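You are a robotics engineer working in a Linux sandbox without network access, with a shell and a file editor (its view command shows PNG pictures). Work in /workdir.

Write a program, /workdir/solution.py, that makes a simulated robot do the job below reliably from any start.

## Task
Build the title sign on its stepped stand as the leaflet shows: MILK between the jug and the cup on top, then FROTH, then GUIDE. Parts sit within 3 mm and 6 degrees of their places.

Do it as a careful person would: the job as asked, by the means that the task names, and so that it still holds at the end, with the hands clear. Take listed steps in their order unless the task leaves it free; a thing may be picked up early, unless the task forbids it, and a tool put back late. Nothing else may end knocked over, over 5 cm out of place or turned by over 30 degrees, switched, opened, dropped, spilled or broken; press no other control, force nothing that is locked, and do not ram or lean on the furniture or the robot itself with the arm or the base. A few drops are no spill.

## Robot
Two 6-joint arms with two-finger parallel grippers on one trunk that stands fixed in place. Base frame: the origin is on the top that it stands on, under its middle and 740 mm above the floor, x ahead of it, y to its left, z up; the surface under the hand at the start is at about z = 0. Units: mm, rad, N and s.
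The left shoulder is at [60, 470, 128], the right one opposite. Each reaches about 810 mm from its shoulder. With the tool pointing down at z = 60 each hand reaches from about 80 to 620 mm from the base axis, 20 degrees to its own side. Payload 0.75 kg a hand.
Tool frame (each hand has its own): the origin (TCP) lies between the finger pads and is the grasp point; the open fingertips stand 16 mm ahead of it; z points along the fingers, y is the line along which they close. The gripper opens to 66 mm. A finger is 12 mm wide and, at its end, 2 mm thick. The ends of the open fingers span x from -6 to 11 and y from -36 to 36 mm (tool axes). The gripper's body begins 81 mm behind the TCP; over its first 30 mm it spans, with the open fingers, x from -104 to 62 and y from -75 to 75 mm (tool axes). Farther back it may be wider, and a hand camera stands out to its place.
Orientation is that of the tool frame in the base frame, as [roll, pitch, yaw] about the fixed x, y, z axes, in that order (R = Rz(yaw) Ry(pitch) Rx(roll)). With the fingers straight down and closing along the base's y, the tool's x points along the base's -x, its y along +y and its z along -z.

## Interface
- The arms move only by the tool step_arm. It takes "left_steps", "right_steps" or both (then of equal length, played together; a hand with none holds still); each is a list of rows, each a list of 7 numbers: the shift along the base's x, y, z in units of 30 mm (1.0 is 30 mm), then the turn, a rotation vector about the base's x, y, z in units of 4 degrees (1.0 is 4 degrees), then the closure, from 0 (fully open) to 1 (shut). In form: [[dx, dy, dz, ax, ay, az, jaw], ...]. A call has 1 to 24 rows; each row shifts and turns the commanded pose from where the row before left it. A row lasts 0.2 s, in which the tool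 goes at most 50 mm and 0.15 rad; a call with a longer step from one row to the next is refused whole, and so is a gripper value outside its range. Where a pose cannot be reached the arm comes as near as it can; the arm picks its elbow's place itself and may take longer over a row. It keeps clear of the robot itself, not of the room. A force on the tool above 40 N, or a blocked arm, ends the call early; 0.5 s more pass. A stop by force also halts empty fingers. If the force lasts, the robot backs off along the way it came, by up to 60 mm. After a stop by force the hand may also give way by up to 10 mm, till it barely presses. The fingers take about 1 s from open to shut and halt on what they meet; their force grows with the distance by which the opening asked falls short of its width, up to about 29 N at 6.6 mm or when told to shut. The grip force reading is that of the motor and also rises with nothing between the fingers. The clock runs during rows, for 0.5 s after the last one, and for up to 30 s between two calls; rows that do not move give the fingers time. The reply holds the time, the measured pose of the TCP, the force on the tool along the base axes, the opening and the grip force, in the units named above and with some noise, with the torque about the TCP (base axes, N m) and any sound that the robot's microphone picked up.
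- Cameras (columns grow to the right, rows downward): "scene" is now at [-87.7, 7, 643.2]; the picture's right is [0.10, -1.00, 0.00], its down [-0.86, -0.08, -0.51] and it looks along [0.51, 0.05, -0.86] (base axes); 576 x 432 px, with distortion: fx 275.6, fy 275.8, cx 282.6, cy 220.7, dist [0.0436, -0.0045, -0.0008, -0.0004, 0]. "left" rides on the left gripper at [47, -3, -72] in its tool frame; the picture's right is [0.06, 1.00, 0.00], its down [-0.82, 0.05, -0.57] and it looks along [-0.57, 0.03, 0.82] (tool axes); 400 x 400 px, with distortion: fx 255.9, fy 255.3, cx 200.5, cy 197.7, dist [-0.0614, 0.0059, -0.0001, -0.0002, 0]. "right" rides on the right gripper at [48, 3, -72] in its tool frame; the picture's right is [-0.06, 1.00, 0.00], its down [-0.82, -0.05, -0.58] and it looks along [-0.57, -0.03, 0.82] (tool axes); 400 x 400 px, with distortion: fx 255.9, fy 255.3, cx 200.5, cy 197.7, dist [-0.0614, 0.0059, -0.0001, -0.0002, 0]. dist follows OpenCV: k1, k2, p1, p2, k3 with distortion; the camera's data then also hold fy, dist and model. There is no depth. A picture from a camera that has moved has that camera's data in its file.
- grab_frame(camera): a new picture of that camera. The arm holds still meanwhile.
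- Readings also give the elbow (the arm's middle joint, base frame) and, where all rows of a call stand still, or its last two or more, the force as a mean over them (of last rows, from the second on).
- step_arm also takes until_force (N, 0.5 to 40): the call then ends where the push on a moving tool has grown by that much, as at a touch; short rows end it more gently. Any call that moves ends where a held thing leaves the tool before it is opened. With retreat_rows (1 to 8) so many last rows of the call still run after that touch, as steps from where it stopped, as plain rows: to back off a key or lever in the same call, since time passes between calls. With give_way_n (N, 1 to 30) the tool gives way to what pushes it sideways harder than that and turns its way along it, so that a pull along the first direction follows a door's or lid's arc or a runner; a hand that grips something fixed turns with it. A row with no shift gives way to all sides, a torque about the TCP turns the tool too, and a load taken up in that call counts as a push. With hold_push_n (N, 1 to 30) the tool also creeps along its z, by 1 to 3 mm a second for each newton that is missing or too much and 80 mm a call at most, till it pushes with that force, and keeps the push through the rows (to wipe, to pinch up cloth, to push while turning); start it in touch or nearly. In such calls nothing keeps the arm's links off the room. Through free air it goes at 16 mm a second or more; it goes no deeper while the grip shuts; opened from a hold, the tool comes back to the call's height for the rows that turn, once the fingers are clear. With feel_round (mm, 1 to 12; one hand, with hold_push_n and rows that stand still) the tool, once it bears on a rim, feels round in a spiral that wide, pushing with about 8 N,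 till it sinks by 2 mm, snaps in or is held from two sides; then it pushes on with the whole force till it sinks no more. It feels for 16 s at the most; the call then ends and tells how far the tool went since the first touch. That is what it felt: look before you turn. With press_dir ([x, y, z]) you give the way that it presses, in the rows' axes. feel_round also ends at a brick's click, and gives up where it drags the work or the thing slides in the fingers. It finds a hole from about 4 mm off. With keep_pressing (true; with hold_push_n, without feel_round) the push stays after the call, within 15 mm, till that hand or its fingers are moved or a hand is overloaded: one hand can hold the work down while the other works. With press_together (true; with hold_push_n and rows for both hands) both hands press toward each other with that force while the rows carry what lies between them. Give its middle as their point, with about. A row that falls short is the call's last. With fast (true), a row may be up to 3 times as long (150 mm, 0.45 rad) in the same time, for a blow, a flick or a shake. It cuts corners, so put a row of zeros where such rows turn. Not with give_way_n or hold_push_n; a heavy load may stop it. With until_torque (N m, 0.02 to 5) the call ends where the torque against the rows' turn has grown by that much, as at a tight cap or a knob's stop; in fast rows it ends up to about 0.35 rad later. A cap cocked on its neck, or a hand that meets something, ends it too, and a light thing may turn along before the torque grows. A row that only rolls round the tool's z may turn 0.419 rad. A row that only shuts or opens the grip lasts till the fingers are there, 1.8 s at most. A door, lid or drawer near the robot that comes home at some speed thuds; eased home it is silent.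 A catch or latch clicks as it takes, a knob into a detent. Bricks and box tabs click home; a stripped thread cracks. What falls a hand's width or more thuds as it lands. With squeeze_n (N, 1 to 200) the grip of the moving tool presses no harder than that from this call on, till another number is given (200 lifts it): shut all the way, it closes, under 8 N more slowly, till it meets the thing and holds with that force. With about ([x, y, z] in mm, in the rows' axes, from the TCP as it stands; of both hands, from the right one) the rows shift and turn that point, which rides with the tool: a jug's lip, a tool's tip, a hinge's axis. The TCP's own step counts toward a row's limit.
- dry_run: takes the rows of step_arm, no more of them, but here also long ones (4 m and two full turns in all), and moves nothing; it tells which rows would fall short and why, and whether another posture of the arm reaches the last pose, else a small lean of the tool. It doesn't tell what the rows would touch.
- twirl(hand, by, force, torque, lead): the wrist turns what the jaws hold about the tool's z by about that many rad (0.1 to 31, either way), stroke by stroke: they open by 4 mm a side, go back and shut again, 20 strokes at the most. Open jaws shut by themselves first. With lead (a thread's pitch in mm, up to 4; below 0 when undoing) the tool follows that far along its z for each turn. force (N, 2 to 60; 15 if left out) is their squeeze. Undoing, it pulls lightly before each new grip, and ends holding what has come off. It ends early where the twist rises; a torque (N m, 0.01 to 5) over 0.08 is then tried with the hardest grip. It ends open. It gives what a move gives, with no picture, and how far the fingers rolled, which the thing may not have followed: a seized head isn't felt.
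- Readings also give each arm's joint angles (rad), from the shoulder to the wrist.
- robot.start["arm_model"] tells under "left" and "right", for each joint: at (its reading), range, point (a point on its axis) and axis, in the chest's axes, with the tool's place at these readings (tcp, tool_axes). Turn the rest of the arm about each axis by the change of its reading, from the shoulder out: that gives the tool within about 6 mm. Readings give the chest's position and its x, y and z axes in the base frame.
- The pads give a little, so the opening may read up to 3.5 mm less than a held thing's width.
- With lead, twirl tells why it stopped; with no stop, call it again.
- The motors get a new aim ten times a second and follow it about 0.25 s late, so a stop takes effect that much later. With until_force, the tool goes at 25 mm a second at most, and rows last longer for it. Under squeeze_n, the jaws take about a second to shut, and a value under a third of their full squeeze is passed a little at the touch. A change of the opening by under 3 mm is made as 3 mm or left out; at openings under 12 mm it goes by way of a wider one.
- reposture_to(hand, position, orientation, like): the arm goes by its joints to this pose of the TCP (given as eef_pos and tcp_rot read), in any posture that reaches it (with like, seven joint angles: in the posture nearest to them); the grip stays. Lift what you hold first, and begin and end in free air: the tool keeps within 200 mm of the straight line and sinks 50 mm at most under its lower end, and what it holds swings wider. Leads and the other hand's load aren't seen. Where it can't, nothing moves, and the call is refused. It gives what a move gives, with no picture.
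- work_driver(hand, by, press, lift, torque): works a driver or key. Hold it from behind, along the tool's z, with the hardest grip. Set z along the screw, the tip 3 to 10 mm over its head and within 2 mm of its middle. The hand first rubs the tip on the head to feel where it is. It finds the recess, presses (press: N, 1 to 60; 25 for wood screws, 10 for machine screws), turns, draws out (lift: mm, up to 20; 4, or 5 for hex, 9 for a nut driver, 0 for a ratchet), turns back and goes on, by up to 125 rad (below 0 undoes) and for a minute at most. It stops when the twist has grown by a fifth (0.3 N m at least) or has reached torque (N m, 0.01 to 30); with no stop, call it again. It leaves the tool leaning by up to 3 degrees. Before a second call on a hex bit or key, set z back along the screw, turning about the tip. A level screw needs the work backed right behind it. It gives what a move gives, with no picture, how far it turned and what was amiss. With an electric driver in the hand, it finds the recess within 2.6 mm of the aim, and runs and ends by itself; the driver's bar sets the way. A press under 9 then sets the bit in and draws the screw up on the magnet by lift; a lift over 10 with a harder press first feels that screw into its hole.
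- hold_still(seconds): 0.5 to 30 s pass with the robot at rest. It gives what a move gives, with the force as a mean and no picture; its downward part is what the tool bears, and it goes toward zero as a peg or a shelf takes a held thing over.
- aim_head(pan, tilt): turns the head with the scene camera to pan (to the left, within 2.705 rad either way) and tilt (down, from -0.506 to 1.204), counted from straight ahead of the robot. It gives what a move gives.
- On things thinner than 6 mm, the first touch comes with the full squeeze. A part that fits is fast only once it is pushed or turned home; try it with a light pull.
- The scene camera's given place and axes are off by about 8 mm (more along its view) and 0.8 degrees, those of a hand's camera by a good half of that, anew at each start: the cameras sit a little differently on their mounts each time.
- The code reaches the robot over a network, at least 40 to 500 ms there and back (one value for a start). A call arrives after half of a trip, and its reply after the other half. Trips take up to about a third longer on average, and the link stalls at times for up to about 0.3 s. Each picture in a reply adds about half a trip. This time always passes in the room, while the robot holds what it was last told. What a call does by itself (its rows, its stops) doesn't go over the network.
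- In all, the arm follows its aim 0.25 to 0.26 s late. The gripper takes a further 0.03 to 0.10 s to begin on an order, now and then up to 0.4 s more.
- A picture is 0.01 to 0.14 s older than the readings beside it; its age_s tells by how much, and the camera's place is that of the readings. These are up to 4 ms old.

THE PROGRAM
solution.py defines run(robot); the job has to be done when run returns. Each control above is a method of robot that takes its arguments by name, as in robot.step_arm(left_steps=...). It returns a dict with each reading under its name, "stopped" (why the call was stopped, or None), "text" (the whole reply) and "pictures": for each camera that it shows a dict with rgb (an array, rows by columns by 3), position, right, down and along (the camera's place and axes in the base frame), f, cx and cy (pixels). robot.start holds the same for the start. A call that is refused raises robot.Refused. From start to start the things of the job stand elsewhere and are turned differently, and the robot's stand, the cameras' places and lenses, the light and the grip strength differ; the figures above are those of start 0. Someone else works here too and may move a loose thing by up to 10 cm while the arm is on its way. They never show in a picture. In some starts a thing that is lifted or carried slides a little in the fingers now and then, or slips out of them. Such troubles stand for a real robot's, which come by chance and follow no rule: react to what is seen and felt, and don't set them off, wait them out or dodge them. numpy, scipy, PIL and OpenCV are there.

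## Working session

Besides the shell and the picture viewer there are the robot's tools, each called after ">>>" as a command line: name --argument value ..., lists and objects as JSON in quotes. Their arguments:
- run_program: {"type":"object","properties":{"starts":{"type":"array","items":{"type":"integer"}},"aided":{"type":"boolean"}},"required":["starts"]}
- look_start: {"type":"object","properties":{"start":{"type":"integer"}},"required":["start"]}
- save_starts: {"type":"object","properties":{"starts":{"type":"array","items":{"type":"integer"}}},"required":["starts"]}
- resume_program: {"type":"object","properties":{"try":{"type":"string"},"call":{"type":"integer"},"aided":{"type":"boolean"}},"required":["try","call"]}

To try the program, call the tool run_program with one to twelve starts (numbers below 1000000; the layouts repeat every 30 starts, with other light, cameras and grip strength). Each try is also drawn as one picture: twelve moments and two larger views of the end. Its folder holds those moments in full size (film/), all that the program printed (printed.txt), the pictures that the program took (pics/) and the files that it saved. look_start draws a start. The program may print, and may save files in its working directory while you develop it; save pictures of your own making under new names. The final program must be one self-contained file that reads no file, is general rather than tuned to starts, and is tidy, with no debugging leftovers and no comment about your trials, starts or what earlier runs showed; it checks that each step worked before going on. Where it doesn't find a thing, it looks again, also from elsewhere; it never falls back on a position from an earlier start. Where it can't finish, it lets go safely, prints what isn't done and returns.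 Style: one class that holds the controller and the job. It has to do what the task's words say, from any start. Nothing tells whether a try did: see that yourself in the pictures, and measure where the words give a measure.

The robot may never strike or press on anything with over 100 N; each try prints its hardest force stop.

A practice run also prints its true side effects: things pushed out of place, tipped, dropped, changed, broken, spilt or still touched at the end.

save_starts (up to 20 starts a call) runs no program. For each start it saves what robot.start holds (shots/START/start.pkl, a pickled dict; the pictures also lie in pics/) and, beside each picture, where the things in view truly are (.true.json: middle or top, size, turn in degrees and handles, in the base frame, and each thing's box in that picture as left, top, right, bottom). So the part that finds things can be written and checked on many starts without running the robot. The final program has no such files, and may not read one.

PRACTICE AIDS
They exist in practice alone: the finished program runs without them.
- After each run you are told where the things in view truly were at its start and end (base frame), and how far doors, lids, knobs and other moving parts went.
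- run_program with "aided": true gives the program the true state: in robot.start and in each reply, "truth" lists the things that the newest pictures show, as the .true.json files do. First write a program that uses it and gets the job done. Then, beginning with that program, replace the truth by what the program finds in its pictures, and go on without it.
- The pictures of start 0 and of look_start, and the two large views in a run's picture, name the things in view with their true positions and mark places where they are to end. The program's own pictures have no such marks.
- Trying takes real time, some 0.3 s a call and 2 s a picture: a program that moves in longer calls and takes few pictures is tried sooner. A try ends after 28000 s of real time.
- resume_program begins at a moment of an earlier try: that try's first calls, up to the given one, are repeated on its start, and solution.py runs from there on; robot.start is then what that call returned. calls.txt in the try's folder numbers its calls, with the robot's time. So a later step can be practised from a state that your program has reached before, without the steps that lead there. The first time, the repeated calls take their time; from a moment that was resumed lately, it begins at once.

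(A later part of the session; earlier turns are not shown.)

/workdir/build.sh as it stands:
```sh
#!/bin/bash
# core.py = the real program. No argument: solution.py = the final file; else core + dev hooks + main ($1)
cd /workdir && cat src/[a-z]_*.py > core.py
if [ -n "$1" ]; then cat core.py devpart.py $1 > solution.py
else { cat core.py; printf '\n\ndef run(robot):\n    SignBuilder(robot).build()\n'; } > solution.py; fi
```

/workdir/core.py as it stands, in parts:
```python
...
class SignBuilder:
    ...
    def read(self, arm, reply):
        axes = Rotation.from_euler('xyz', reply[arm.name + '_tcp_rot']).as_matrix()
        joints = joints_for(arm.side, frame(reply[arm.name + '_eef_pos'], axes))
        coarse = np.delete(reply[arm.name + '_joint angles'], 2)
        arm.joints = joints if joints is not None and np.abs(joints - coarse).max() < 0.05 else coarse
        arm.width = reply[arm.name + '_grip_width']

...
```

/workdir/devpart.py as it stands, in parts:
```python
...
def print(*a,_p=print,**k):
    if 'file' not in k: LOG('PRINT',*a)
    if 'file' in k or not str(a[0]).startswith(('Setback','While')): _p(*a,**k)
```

View /workdir/tmp/h311.jpg

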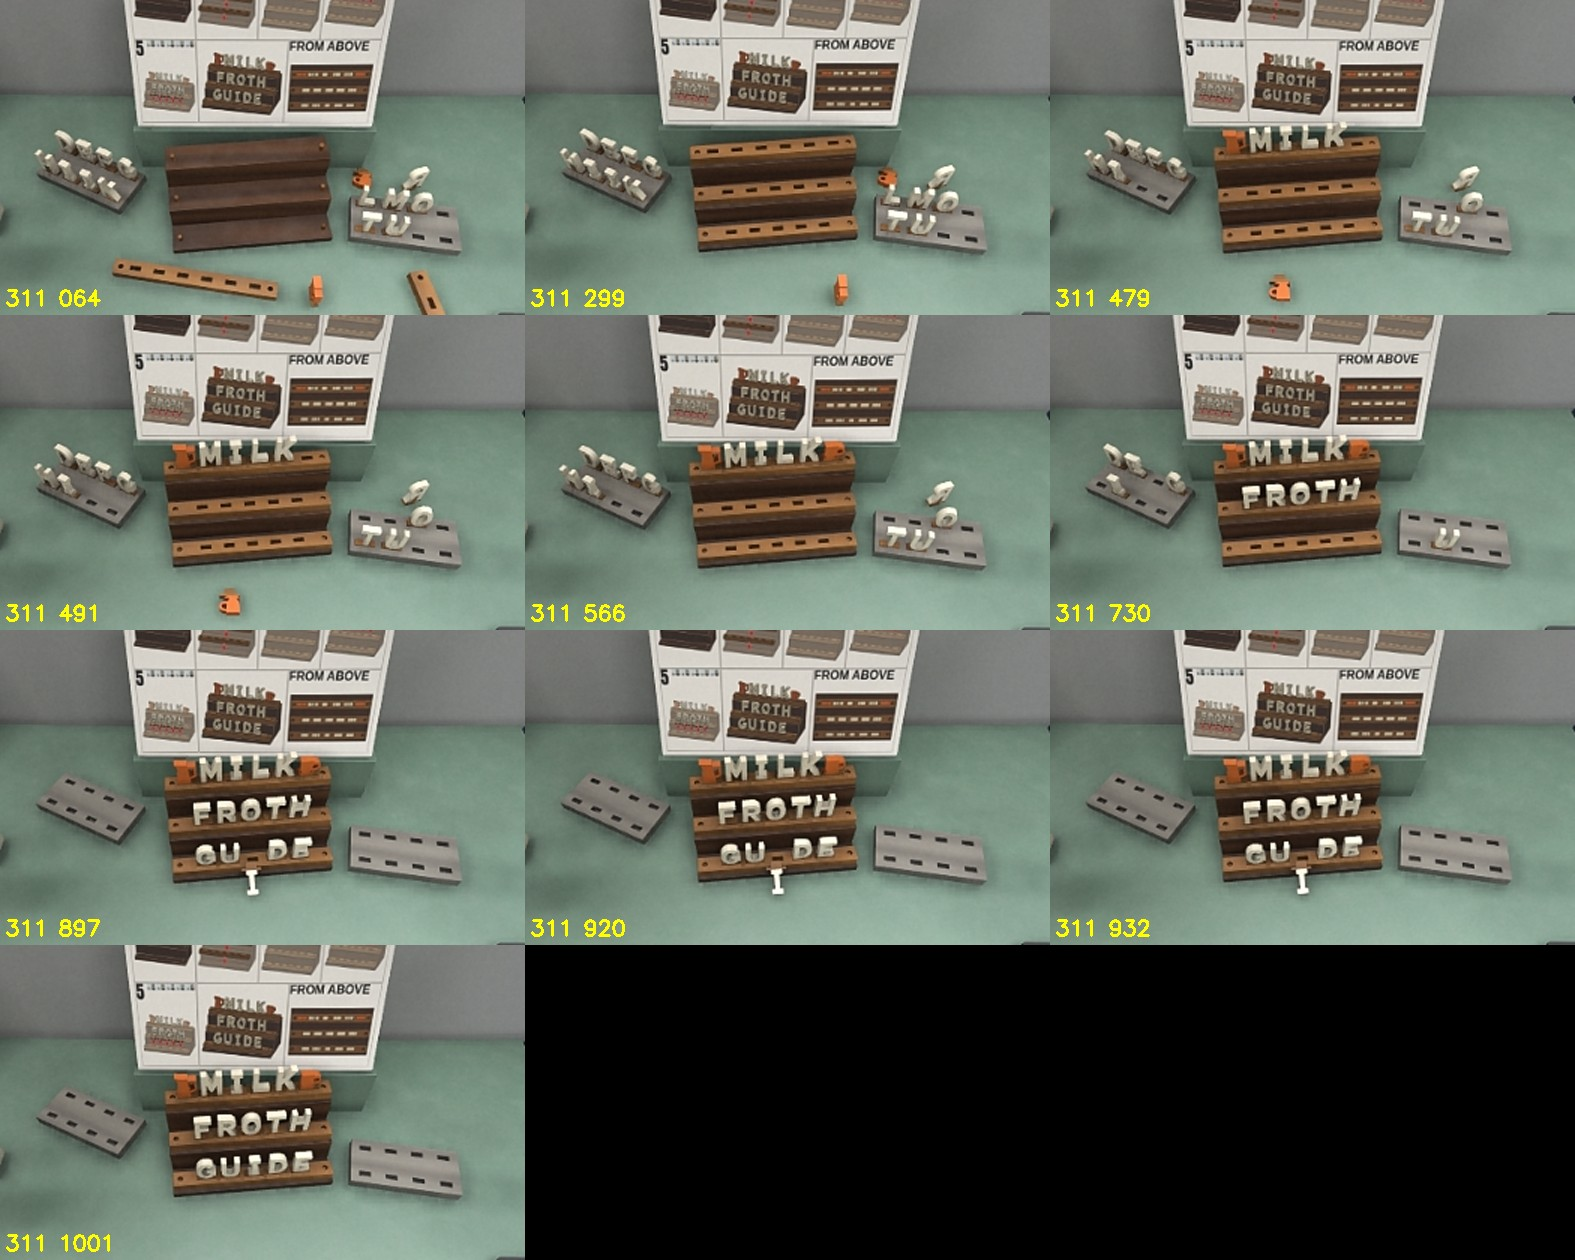

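View /workdir/tmp/h316.jpg

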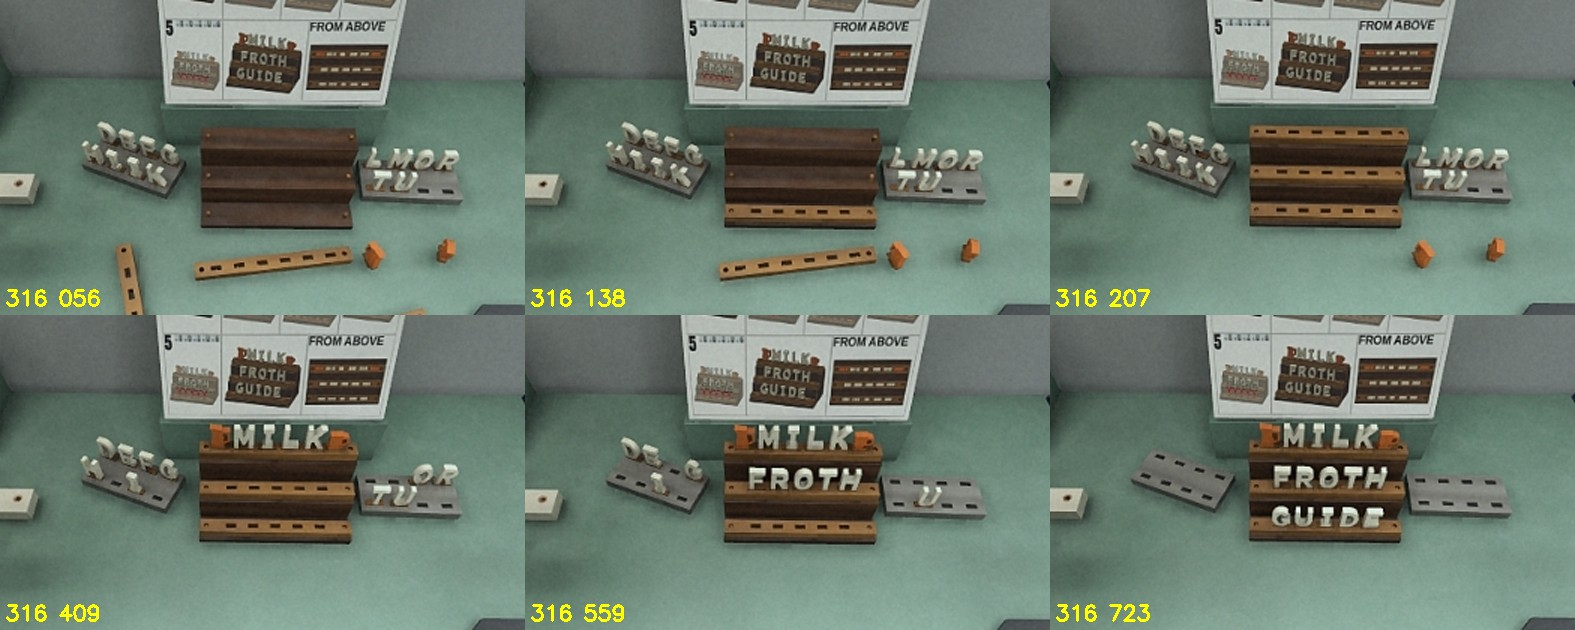

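View /workdir/tmp/h321.jpg

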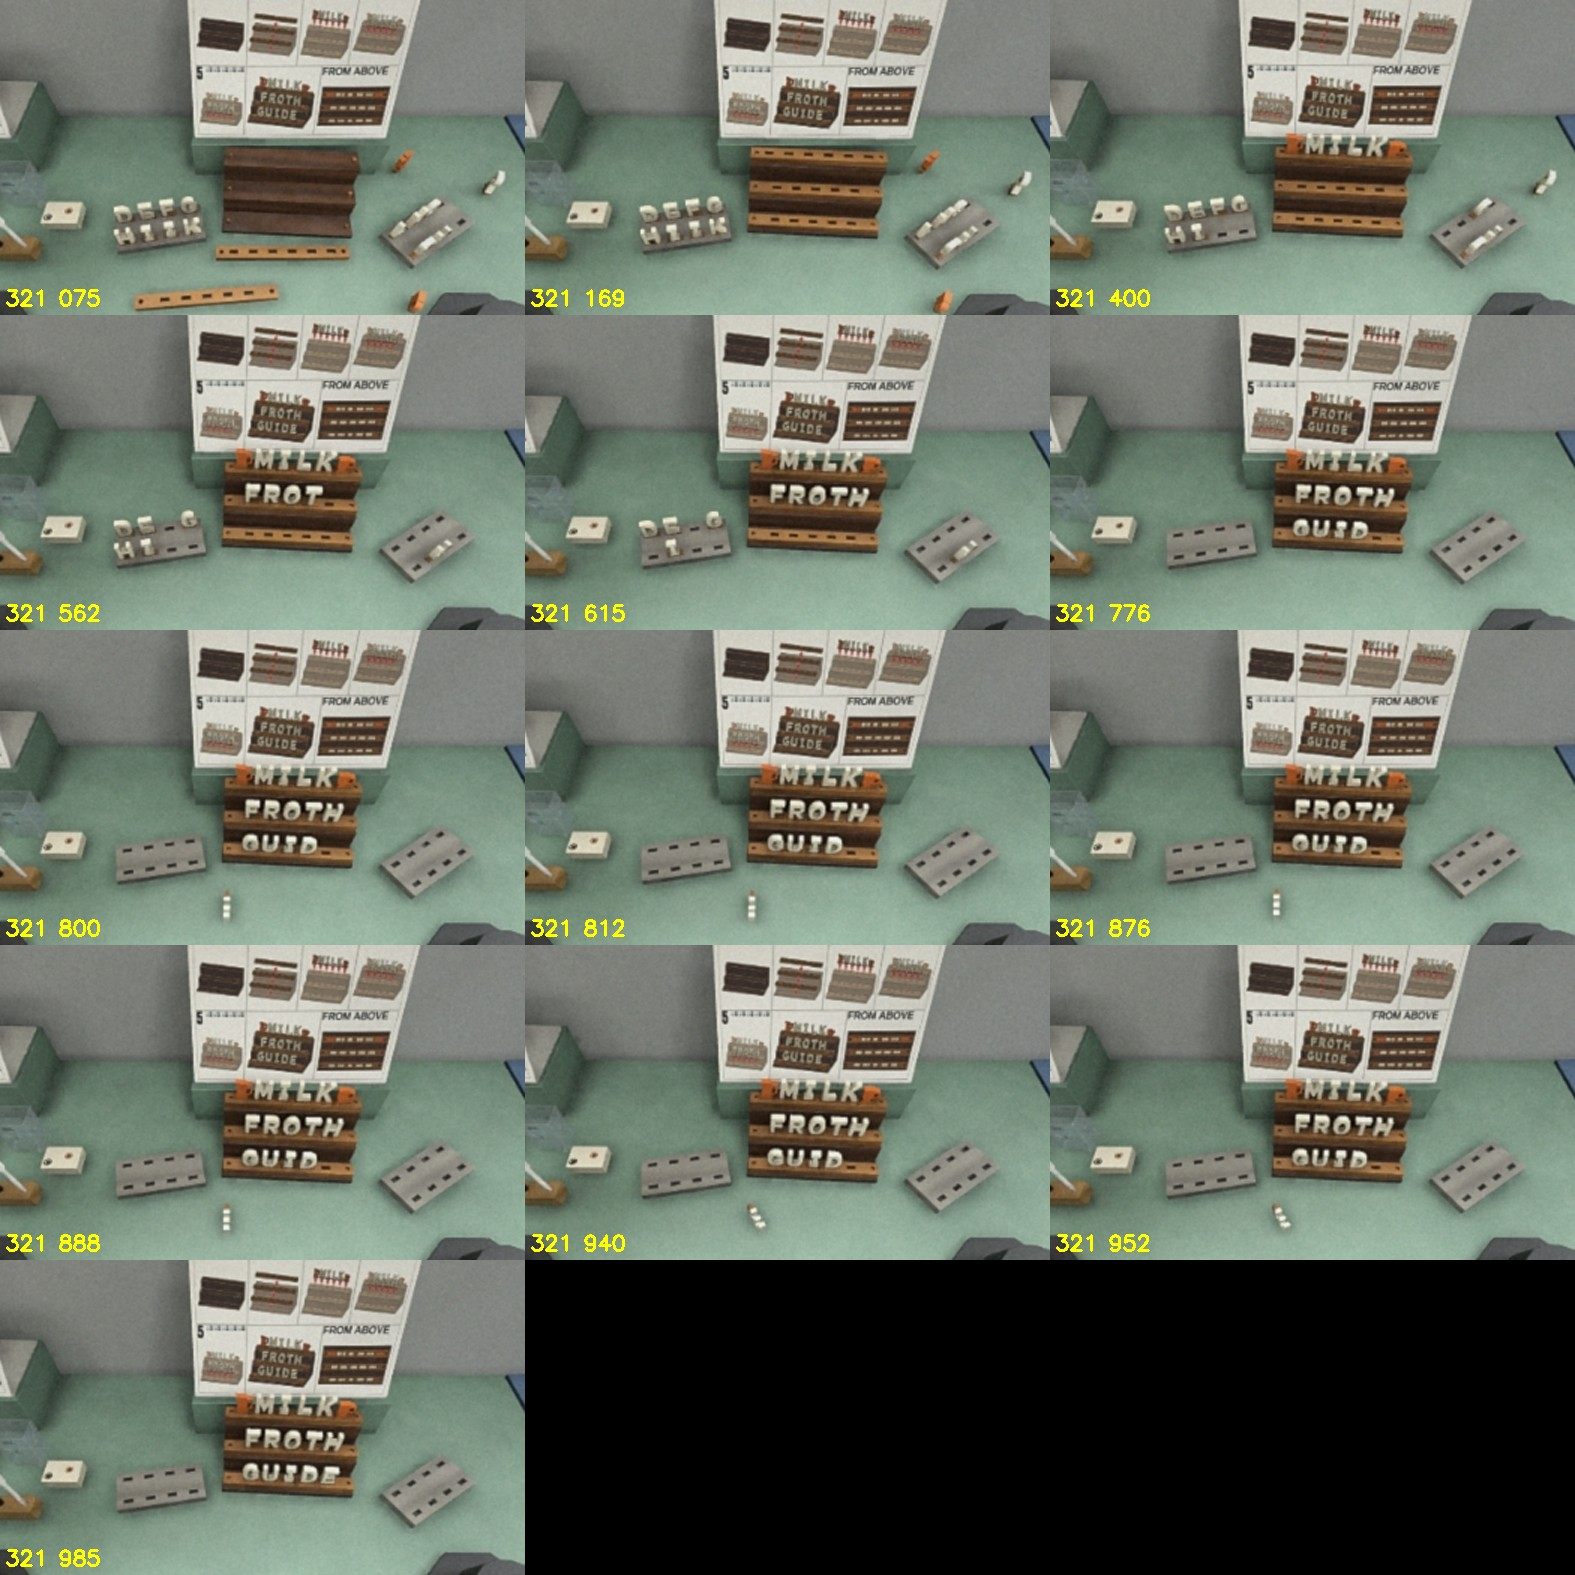

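```bash
cd /workdir && cat > t63.py <<'EOF'
import glob,cv2,numpy as np
def sheet(st,a,b,out,n=12):
    fs=sorted(glob.glob(f'runs/034_start{st}/pics/*_left.png')+glob.glob(f'runs/034_start{st}/pics/*_right.png'),key=lambda f:int(f.split('/')[-1].split('_')[0]))
    fs=[f for f in fs if a<int(f.split('/')[-1].split('_')[0])<b][:n]; ims=[]
    for f in fs:
        im=cv2.resize(np.ascontiguousarray(cv2.imread(f)[::-1,::-1]),(320,320),interpolation=cv2.INTER_AREA); cv2.putText(im,f'{st} '+f.split('/')[-1][:-4],(5,20),0,.6,(0,255,255),2); ims.append(im)
    while len(ims)%5: ims.append(ims[0]*0)
    return ims
ims=sheet(311,730,897,'',15)
cv2.imwrite('tmp/a.jpg',np.vstack([np.hstack(ims[i:i+5]) for i in range(0,len(ims),5)]),[1,90])
ims=sheet(316,105,160,'',10)+sheet(321,745,800,'',10)
cv2.imwrite('tmp/b.jpg',np.vstack([np.hstack(ims[i:i+5]) for i in range(0,len(ims),5)]),[1,90])
EOF
python t63.py
```

```text
(no output)
```

View /workdir/tmp/a.jpg

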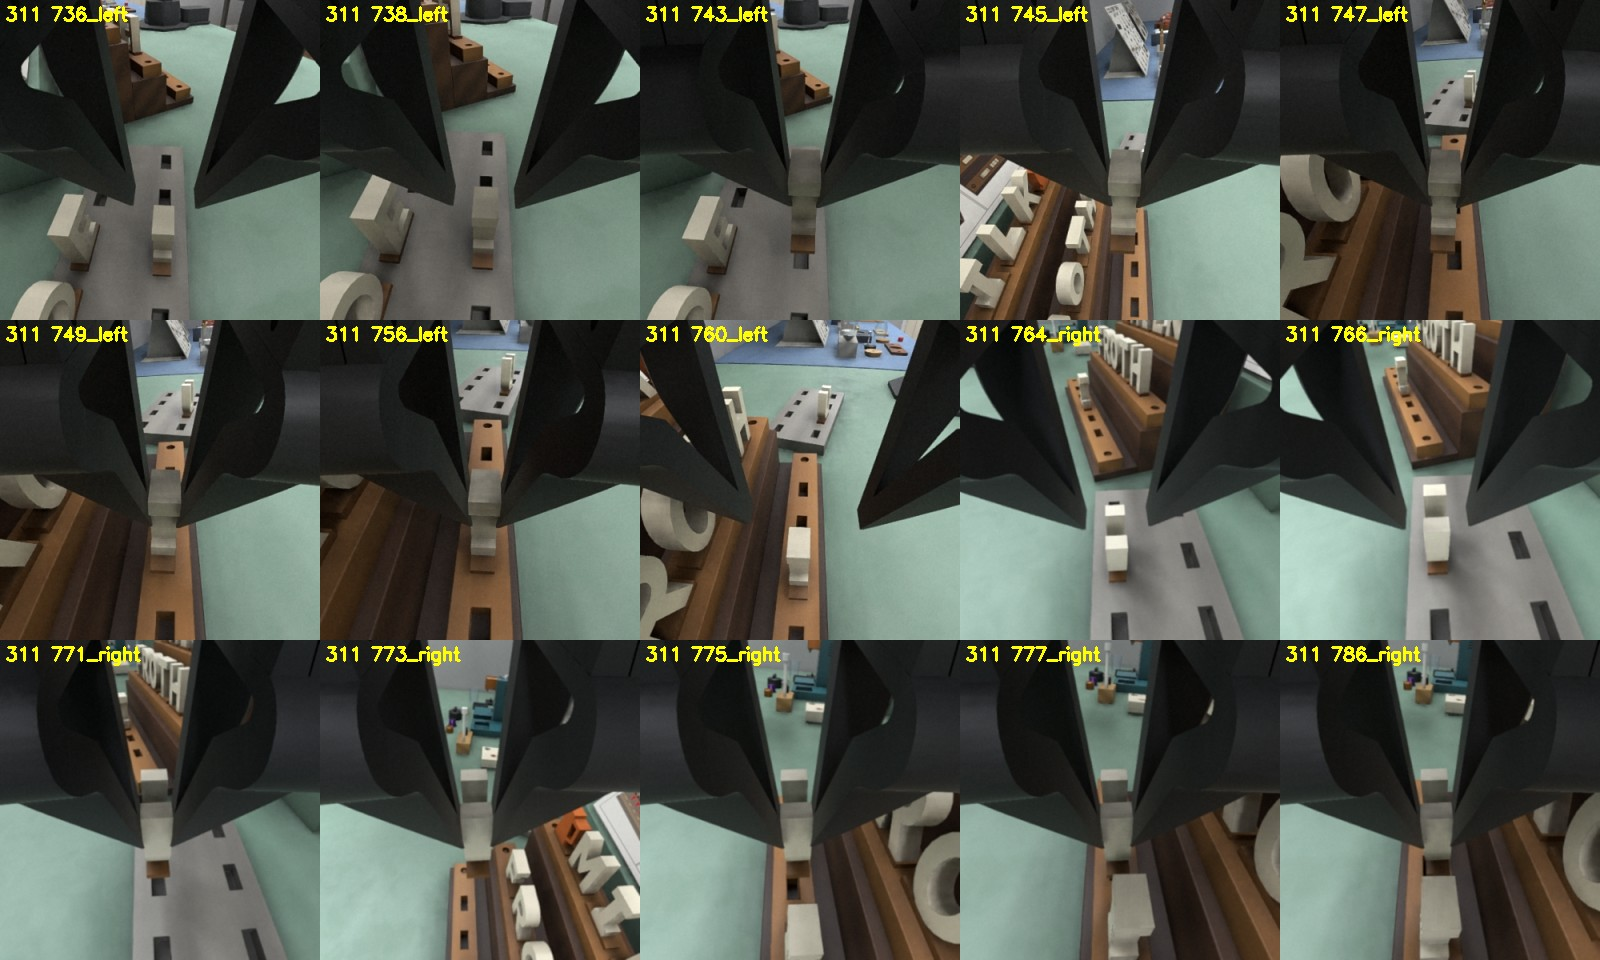

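View /workdir/tmp/b.jpg

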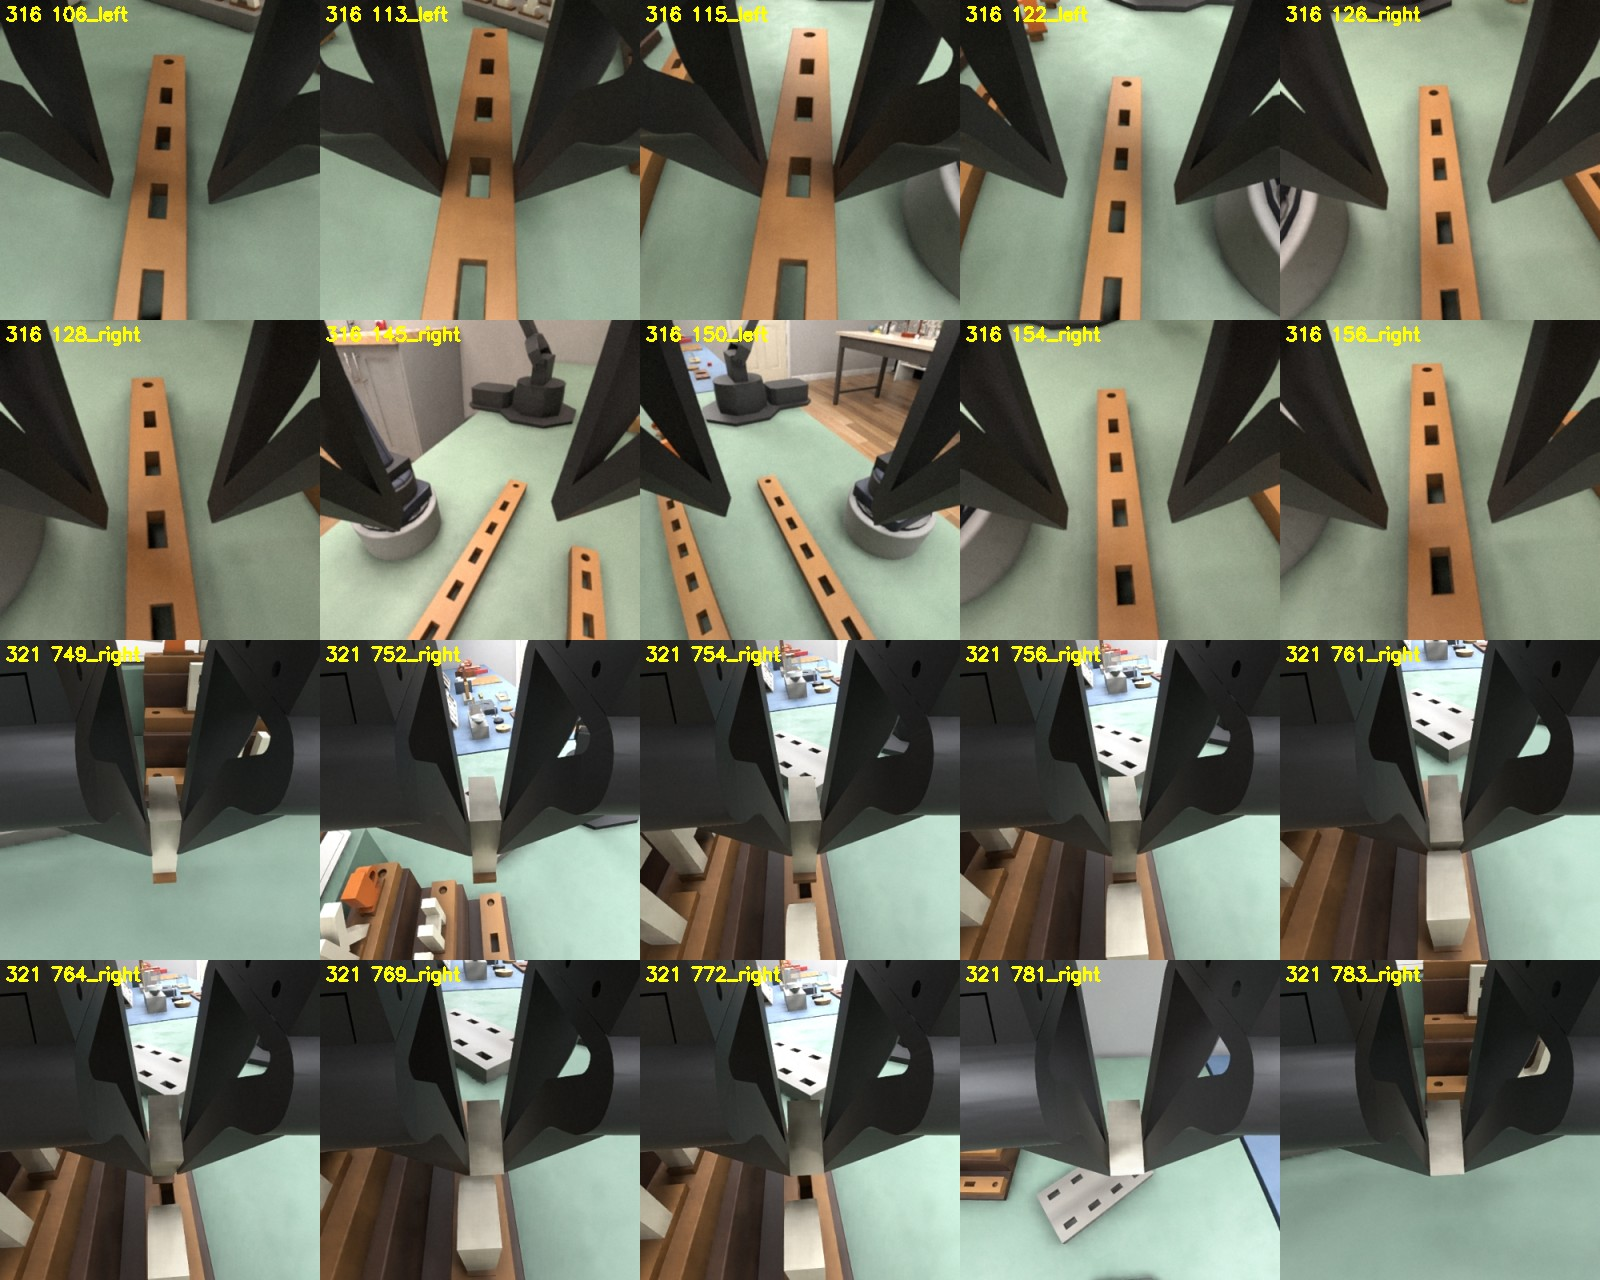

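```bash
cd /workdir && python - <<'EOF'
exec(open('t63.py').read().split('ims=sheet(311')[0])
ims=sheet(311,786,897,'',30)
print(len(ims))
cv2.imwrite('tmp/a.jpg',np.vstack([np.hstack(ims[i:i+5]) for i in range(0,len(ims),5)]),[1,90])
EOF
```

```text
30
```

View /workdir/tmp/a.jpg

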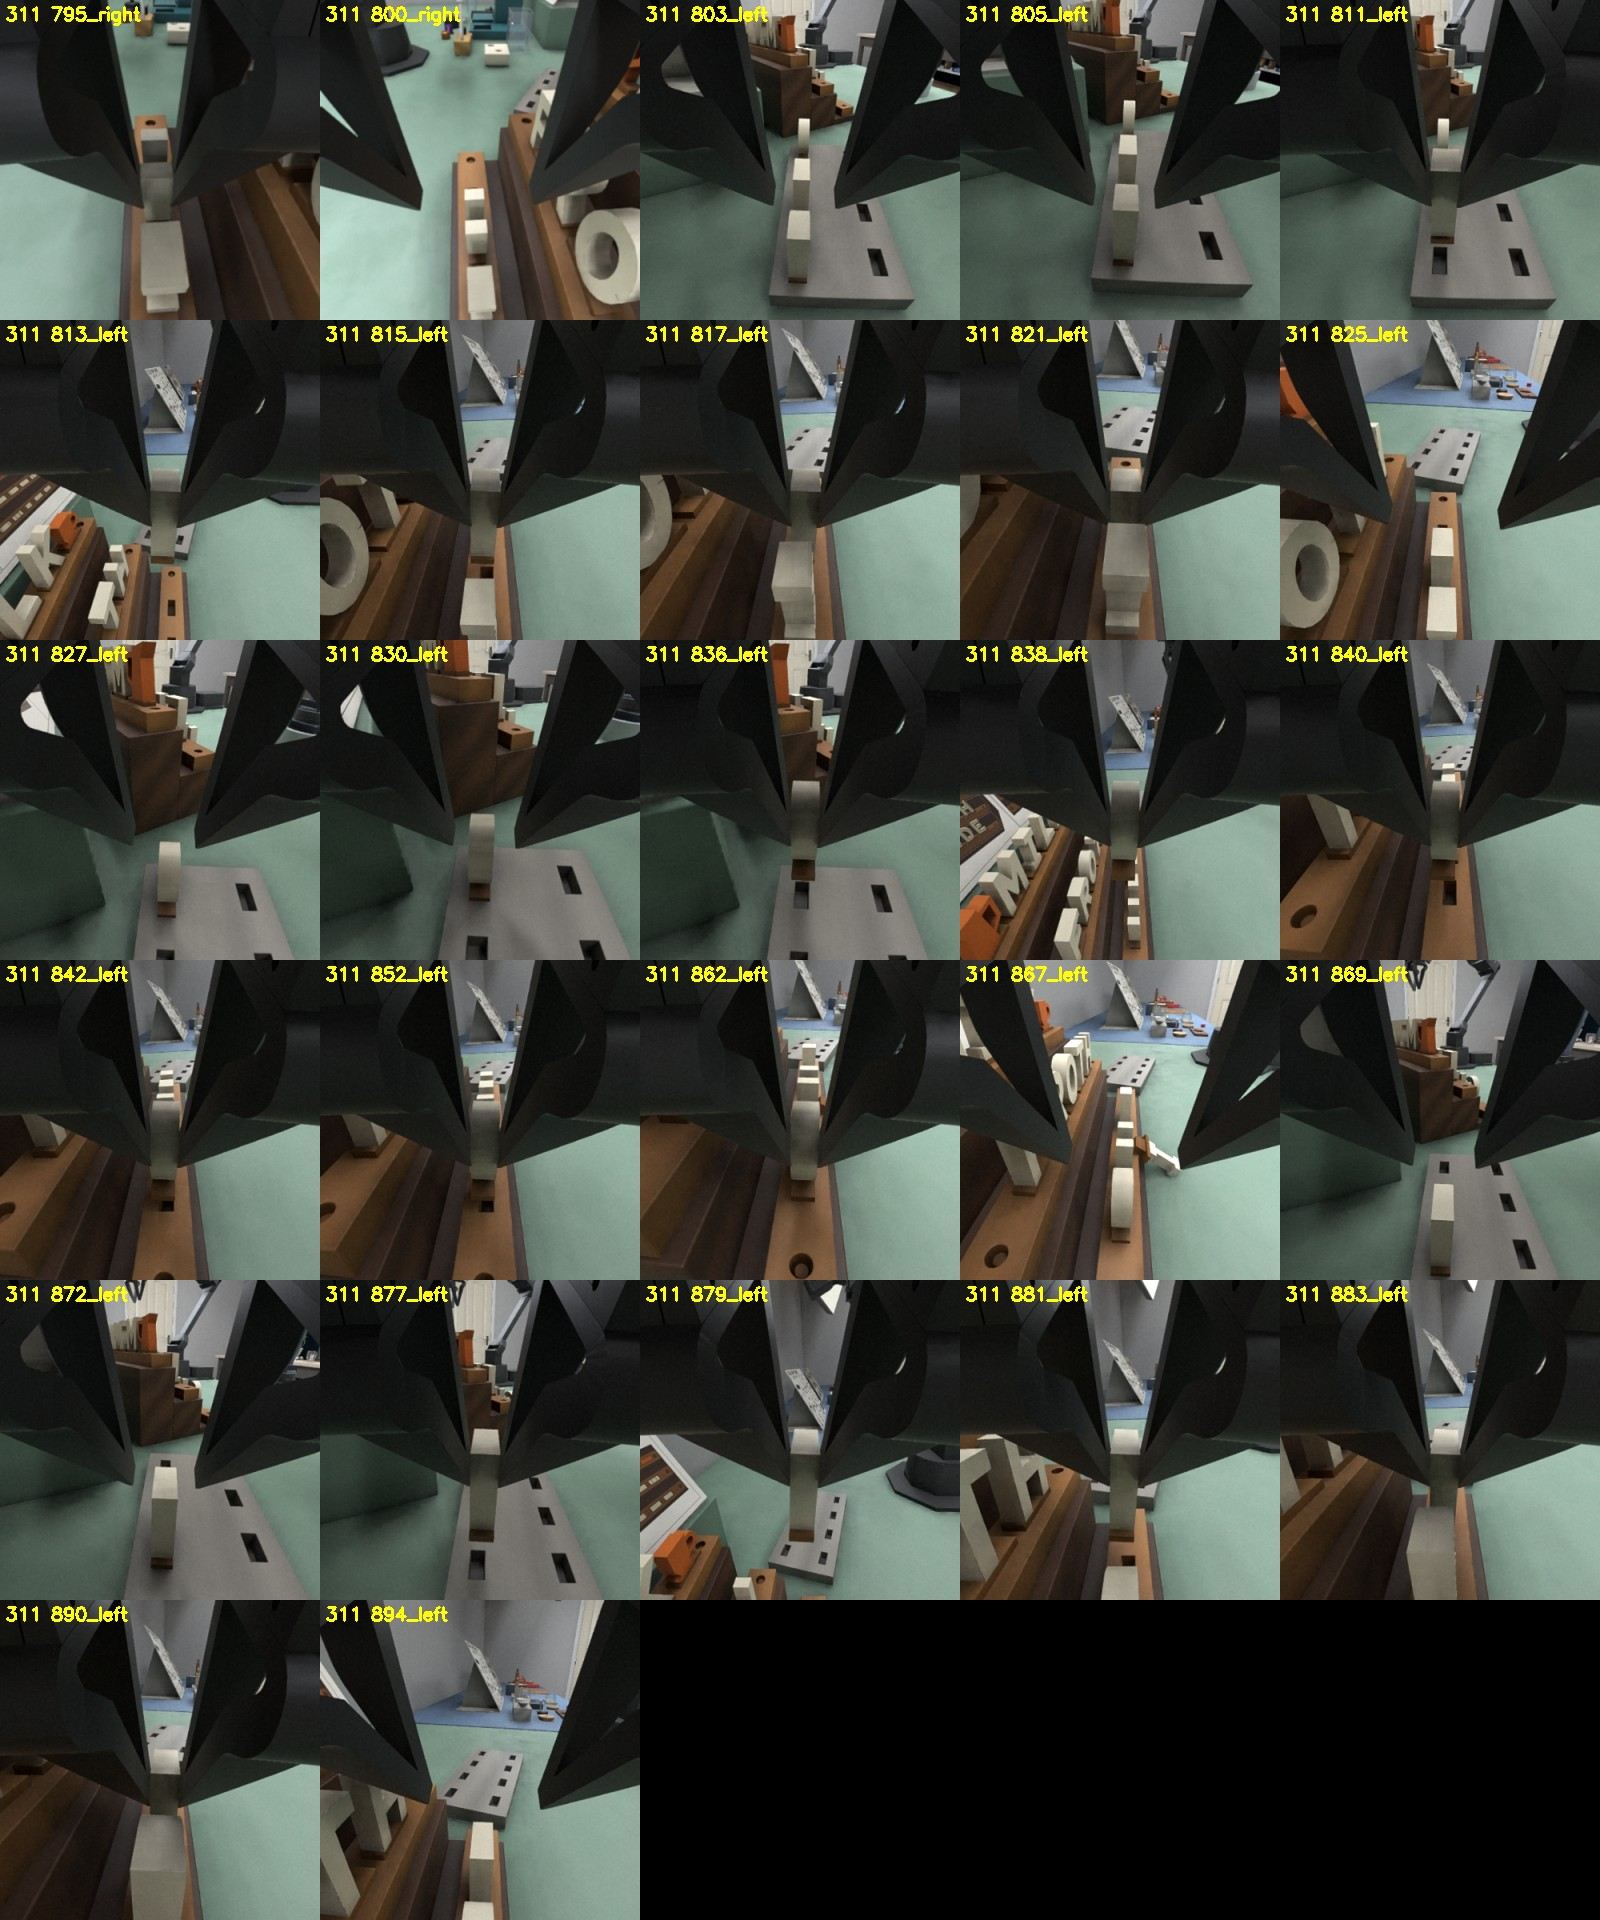

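```bash
cd /workdir && cat > solution.py <<'EOF'
def run(robot):
    def show(r, tag):
        print(tag, r.get('time'), r.get('right_eef_pos'), r.get('right_wrist_force'), r.get('right_grip_width'), r.get('right_finger_force'))
        for t in r.get('truth') or []:
            if isinstance(t, dict) and any(k in t['name'] for k in ('letter m', 'six-slot', 'cup p', 'sign stand')):
                print('   ', t['name'], t.get('centre'), t.get('yaw'), t.get('tilt'))
    print(robot.start['text'][:900])
    show(robot.start, 'start')
    show(robot.grab_frame(camera='scene'), 'scene')
    show(robot.hold_still(seconds=3), 'hold')
    show(robot.grab_frame(camera='scene'), 'scene')
EOF
```

```text
(no output)
```

>>> resume_program --try "032_start248" --call 333 --aided true

```text
start 248: the program ran to its end; ended at 712 s after 3 calls; force stops 0; side effects: none; picture: runs/035_start248/film.png
truly, at the start (base frame, mm): stepped sign stand middle [418.0, -103.0, 59.0], turned -89.0 degrees; five-slot rail middle [128.0, -213.0, 8.0], turned -92.0 degrees; letter g middle [484.0, 173.0, 37.0], turned -68.0 degrees; letter u middle [387.0, -342.0, 38.0], turned -90.0 degrees; letter i middle [414.0, 194.0, 38.0], turned -68.0 degrees; letter d middle [431.0, 301.0, 38.0], turned -68.0 degrees; letter e middle [449.0, 258.0, 38.0], turned -68.0 degrees; five-slot rail middle [227.0, -174.0, 8.0], turned -91.0 degrees; letter f middle [466.0, 216.0, 38.0], turned -68.0 degrees; letter r middle [515.0, -524.0, 29.0], turned 75.0 degrees; letter o middle [443.0, -388.0, 37.0], turned -90.0 degrees; letter t middle [387.0, -296.0, 38.0], turned -90.0 degrees; letter h middle [379.0, 279.0, 38.0], turned -68.0 degrees; six-slot rail middle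 [286.0, -129.0, 8.0], turned -92.0 degrees; wooden jug picture middle [315.0, -377.0, 29.0], turned -7.0 degrees; letter m middle [443.0, -342.0, 38.0], turned -90.0 degrees
truly, at the end (base frame, mm): stepped sign stand middle [419.0, -101.0, 59.0], turned -90.0 degrees; five-slot rail middle [414.0, -101.0, 68.0], turned -89.0 degrees; letter g middle [484.0, 173.0, 37.0], turned -68.0 degrees; letter u middle [387.0, -342.0, 38.0], turned -90.0 degrees; letter i middle [414.0, 194.0, 38.0], turned -68.0 degrees; letter d middle [431.0, 301.0, 38.0], turned -68.0 degrees; letter e middle [449.0, 258.0, 38.0], turned -68.0 degrees; five-slot rail middle [362.0, -101.0, 22.0], turned -90.0 degrees; letter f middle [466.0, 216.0, 38.0], turned -68.0 degrees; letter t middle [386.0, -296.0, 38.0], turned -90.0 degrees; letter h middle [379.0, 279.0, 38.0], turned -68.0 degrees; six-slot rail middle [467.0, -101.0, 114.0], turned -89.0 degrees; wooden jug picture middle [466.0, 1.0, 140.0], turned -89.0 degrees; letter m middle [414.0, -109.0, 82.0], turned 59.0 degrees; letter i middle [467.0, -80.0, 140.0], turned -90.0 degrees; letter l middle [467.0, -121.0, 140.0], turned -89.0 degrees
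time: 706.6
left_eef_pos: [223.1, 462.2, 299.9]
left_tcp_rot: [-3.047, -0.04, 3.108]
left_wrist_force: [0.6, 0.6, -0.3]
left_mean force: [0.3, 0.2, 0.02]
left_torque: [-0.01, -0.02, 0.01]
left_grip_width: 50.2
left_finger_force: 0.1
left_joint angles: [-0.063, -0.581, 0.0, 1.859, 0.094, 1.915, -0.065]
left_elbow: [-55.0, 463.0, 411.0]
right_eef_pos: [465.8, -207.5, 154.9]
right_tcp_rot: [3.107, 0.654, -1.623]
right_wrist_force: [-4.7, -1.0, -2.1]
right_mean force: [-4.18, -1.25, -1.31]
right_torque: [0.02, -0.17, -0.13]
right_grip_width: 20.1
right_finger_force: 0.0
right_joint angles: [0.333, 0.29, 0.0, 1.569, 0.684, 1.145, -1.447]
right_elbow: [195.0, -422.8, 398.9]
right joints allow a turn about the tool's z of: [4.363, -1.571]
chest position: [0.1, 0.0, 128.0]
chest axes: [[1.0, 0.0, 0.0], [0.0, 1.0, 0.0], [0.0, 0.0, 1.0]]
head pan, tilt: [0.6, 0.998]
start 706.6 [465.8, -207.5, 154.9] [-4.7, -1.0, -2.1] 20.1 0.0
    stepped sign stand [419.0, -101.0, 59.0] -90.0 0
    six-slot rail [467.0, -101.0, 114.0] -89.0 0
    letter m [414.0, -109.0, 82.0] 59.0 90
scene None None None None None
    stepped sign stand [419.0, -101.0, 59.0] -90.0 0
    six-slot rail [467.0, -101.0, 114.0] -89.0 0
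    letter m [414.0, -109.0, 82.0] 59.0 90
hold 711.0 [466.0, -207.5, 155.2] [-2.9, -0.7, -1.1] 20.1 0.1
    stepped sign stand [419.0, -101.0, 59.0] -90.0 0
    six-slot rail [467.0, -101.0, 114.0] -89.0 0
    letter m [414.0, -109.0, 82.0] 59.0 90
scene None None None None None
    stepped sign stand [419.0, -101.0, 59.0] -90.0 0
    six-slot rail [467.0, -101.0, 114.0] -89.0 0
    letter m [414.0, -109.0, 82.0] 59.0 90
```

```bash
cd /workdir && cat > solution.py <<'EOF'
def run(robot):
    def show(r, tag):
        print(tag, r.get('time'), r.get('right_eef_pos'), r.get('right_wrist_force'), r.get('right_grip_width'), r.get('right_finger_force'))
        print('   ', [(t['name'], t.get('centre'), t.get('yaw'), t.get('tilt')) for t in r.get('truth') or []
                      if any(k in t['name'] for k in ('letter m', 'six-slot'))])
    show(robot.grab_frame(camera='scene'), 'scene')
    r = robot.step_arm(right_steps=[[0, 0, 0, 0, 0, 0, 1 - 20 / 66]])
    show(r, 'open'); print([l for l in r['text'].split('\n') if not l.startswith(('left', 'right', 'chest', 'head', 'truth'))][:4])
    show(robot.grab_frame(camera='scene'), 'scene')
EOF
```

```text
(no output)
```

>>> resume_program --try "032_start248" --call 332 --aided true

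```text
start 248: the program ran to its end; ended at 707 s after 3 calls; force stops 0; side effects: none; picture: runs/036_start248/film.png
truly, at the start (base frame, mm): stepped sign stand middle [418.0, -103.0, 59.0], turned -89.0 degrees; five-slot rail middle [128.0, -213.0, 8.0], turned -92.0 degrees; letter g middle [484.0, 173.0, 37.0], turned -68.0 degrees; letter u middle [387.0, -342.0, 38.0], turned -90.0 degrees; letter i middle [414.0, 194.0, 38.0], turned -68.0 degrees; letter d middle [431.0, 301.0, 38.0], turned -68.0 degrees; letter e middle [449.0, 258.0, 38.0], turned -68.0 degrees; five-slot rail middle [227.0, -174.0, 8.0], turned -91.0 degrees; letter f middle [466.0, 216.0, 38.0], turned -68.0 degrees; letter r middle [515.0, -524.0, 29.0], turned 75.0 degrees; letter o middle [443.0, -388.0, 37.0], turned -90.0 degrees; letter t middle [387.0, -296.0, 38.0], turned -90.0 degrees; letter h middle [379.0, 279.0, 38.0], turned -68.0 degrees; six-slot rail middle [286.0, -129.0, 8.0], turned -92.0 degrees; wooden jug picture middle [315.0, -377.0, 29.0], turned -7.0 degrees; letter m middle [443.0, -342.0, 38.0], turned -90.0 degrees
truly, at the end (base frame, mm): stepped sign stand middle [419.0, -101.0, 59.0], turned -90.0 degrees; five-slot rail middle [414.0, -101.0, 68.0], turned -89.0 degrees; letter g middle [484.0, 173.0, 37.0], turned -68.0 degrees; letter u middle [387.0, -342.0, 38.0], turned -90.0 degrees; letter i middle [414.0, 194.0, 38.0], turned -68.0 degrees; letter d middle [431.0, 301.0, 38.0], turned -68.0 degrees; letter e middle [449.0, 258.0, 38.0], turned -68.0 degrees; five-slot rail middle [362.0, -101.0, 22.0], turned -90.0 degrees; letter f middle [466.0, 216.0, 38.0], turned -68.0 degrees; letter t middle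 [386.0, -296.0, 38.0], turned -90.0 degrees; letter h middle [379.0, 279.0, 38.0], turned -68.0 degrees; six-slot rail middle [467.0, -101.0, 114.0], turned -90.0 degrees; wooden jug picture middle [466.0, 1.0, 140.0], turned -89.0 degrees; letter m middle [415.0, -105.0, 82.0], turned 73.0 degrees; letter i middle [467.0, -80.0, 140.0], turned -90.0 degrees; letter l middle [467.0, -121.0, 140.0], turned -89.0 degrees
scene None None None None None
    [('six-slot rail', [467.0, -101.0, 114.0], -89.0, 0), ('letter m', [466.0, -39.0, 140.0], -89.0, 0)]
open 706.8 [465.8, -207.5, 154.8] [-4.7, -1.8, -1.5] 20.1 0.0
    [('six-slot rail', [467.0, -101.0, 114.0], -90.0, 0), ('letter m', [415.0, -105.0, 82.0], 73.0, 90)]
['time: 706.8']
scene None None None None None
    [('six-slot rail', [467.0, -101.0, 114.0], -90.0, 0), ('letter m', [415.0, -105.0, 82.0], 73.0, 90)]
```

```bash
cd /workdir && cat > solution.py <<'EOF'
def run(robot):
    def show(r, tag):
        print(tag, r.get('time'), r.get('right_eef_pos'), r.get('right_wrist_force'), r.get('right_grip_width'), r.get('right_finger_force'))
        r = robot.grab_frame(camera='scene')
        print('   ', [(t['name'], t.get('centre'), t.get('yaw'), t.get('tilt')) for t in r.get('truth') or []
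                      if any(k in t['name'] for k in ('letter m', 'six-slot'))])
    show(robot.hold_still(seconds=3), 'hold')
    show(robot.step_arm(right_steps=[[0, 0, 3 / 30, 0, 0, 0, 1]]), 'eased')
    show(robot.step_arm(right_steps=[[0, 0, 3 / 30, 0, 0, 0, 1]]), 'eased')
    show(robot.step_arm(right_steps=[[0, 0, 0, 0, 0, 0, 1 - 20 / 66]]), 'open')
    show(robot.step_arm(right_steps=[[0, 0, .5, 0, 0, 0, 1 - 20 / 66]] * 3), 'up')
EOF
```

```text
(no output)
```

>>> resume_program --try "032_start248" --call 332 --aided true

```text
start 248: the program ran to its end; ended at 716 s after 10 calls; force stops 0; side effects: none; picture: runs/037_start248/film.png
truly, at the start (base frame, mm): stepped sign stand middle [418.0, -103.0, 59.0], turned -89.0 degrees; five-slot rail middle [128.0, -213.0, 8.0], turned -92.0 degrees; letter g middle [484.0, 173.0, 37.0], turned -68.0 degrees; letter u middle [387.0, -342.0, 38.0], turned -90.0 degrees; letter i middle [414.0, 194.0, 38.0], turned -68.0 degrees; letter d middle [431.0, 301.0, 38.0], turned -68.0 degrees; letter e middle [449.0, 258.0, 38.0], turned -68.0 degrees; five-slot rail middle [227.0, -174.0, 8.0], turned -91.0 degrees; letter f middle [466.0, 216.0, 38.0], turned -68.0 degrees; letter r middle [515.0, -524.0, 29.0], turned 75.0 degrees; letter o middle [443.0, -388.0, 37.0], turned -90.0 degrees; letter t middle [387.0, -296.0, 38.0], turned -90.0 degrees; letter h middle [379.0, 279.0, 38.0], turned -68.0 degrees; six-slot rail middle [286.0, -129.0, 8.0], turned -92.0 degrees; wooden jug picture middle [315.0, -377.0, 29.0], turned -7.0 degrees; letter m middle [443.0, -342.0, 38.0], turned -90.0 degrees
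truly, at the end (base frame, mm): stepped sign stand middle [419.0, -101.0, 59.0], turned -90.0 degrees; five-slot rail middle [414.0, -101.0, 68.0], turned -89.0 degrees; letter g middle [484.0, 173.0, 37.0], turned -68.0 degrees; letter u middle [387.0, -342.0, 38.0], turned -90.0 degrees; letter i middle [414.0, 194.0, 38.0], turned -68.0 degrees; letter d middle [431.0, 301.0, 38.0], turned -68.0 degrees; letter e middle [449.0, 258.0, 38.0], turned -68.0 degrees; five-slot rail middle [362.0, -101.0, 22.0], turned -90.0 degrees; letter f middle [466.0, 216.0, 38.0], turned -68.0 degrees; letter t middle [386.0, -296.0, 38.0], turned -90.0 degrees; letter h middle [379.0, 279.0, 38.0], turned -68.0 degrees; six-slot rail middle [467.0, -101.0, 114.0], turned -89.0 degrees; wooden jug picture middle [466.0, 1.0, 140.0], turned -89.0 degrees; letter m middle [416.0, -105.0, 82.0], turned 73.0 degrees; letter i middle [467.0, -80.0, 140.0], turned -90.0 degrees; letter l middle [467.0, -121.0, 140.0], turned -89.0 degrees
hold 707.6 [466.8, -207.4, 154.7] [-6.9, -3.1, 0.2] 11.0 33.0
    [('six-slot rail', [467.0, -101.0, 114.0], -89.0, 0), ('letter m', [416.0, -105.0, 82.0], 73.0, 90)]
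eased 709.2 [466.7, -207.6, 155.6] [-7.6, -2.5, -2.1] 11.0 33.1
    [('six-slot rail', [467.0, -101.0, 114.0], -89.0, 0), ('letter m', [416.0, -105.0, 82.0], 73.0, 90)]
eased 710.7 [467.1, -207.5, 156.5] [-7.0, -1.6, -2.8] 11.0 33.2
    [('six-slot rail', [467.0, -101.0, 114.0], -89.0, 0), ('letter m', [416.0, -105.0, 82.0], 73.0, 90)]
open 713.4 [466.9, -207.5, 156.7] [-4.5, -2.1, -0.6] 20.1 0.0
    [('six-slot rail', [467.0, -101.0, 114.0], -89.0, 0), ('letter m', [416.0, -105.0, 82.0], 73.0, 90)]
up 715.3 [469.1, -206.2, 191.0] [0.3, 1.3, -4.4] 20.1 0.0
    [('six-slot rail', [467.0, -101.0, 114.0], -89.0, 0), ('letter m', [416.0, -105.0, 82.0], 73.0, 90)]
```

```bash
cd /workdir && ./build.sh && md5sum solution.py tmp/solution_034.py runs/034_start324/solution.py && python -c "import solution; print(solution.run, solution.SignBuilder)" && grep -c "^class " solution.py; grep -n "open(\|pickle\|truth" solution.py
```

```text
75e8a2950d3836a9dab9d33b6f16a59e  solution.py
75e8a2950d3836a9dab9d33b6f16a59e  tmp/solution_034.py
75e8a2950d3836a9dab9d33b6f16a59e  runs/034_start324/solution.py
<function run at 0x7f5ad8643d80> <class 'solution.SignBuilder'>
1
```

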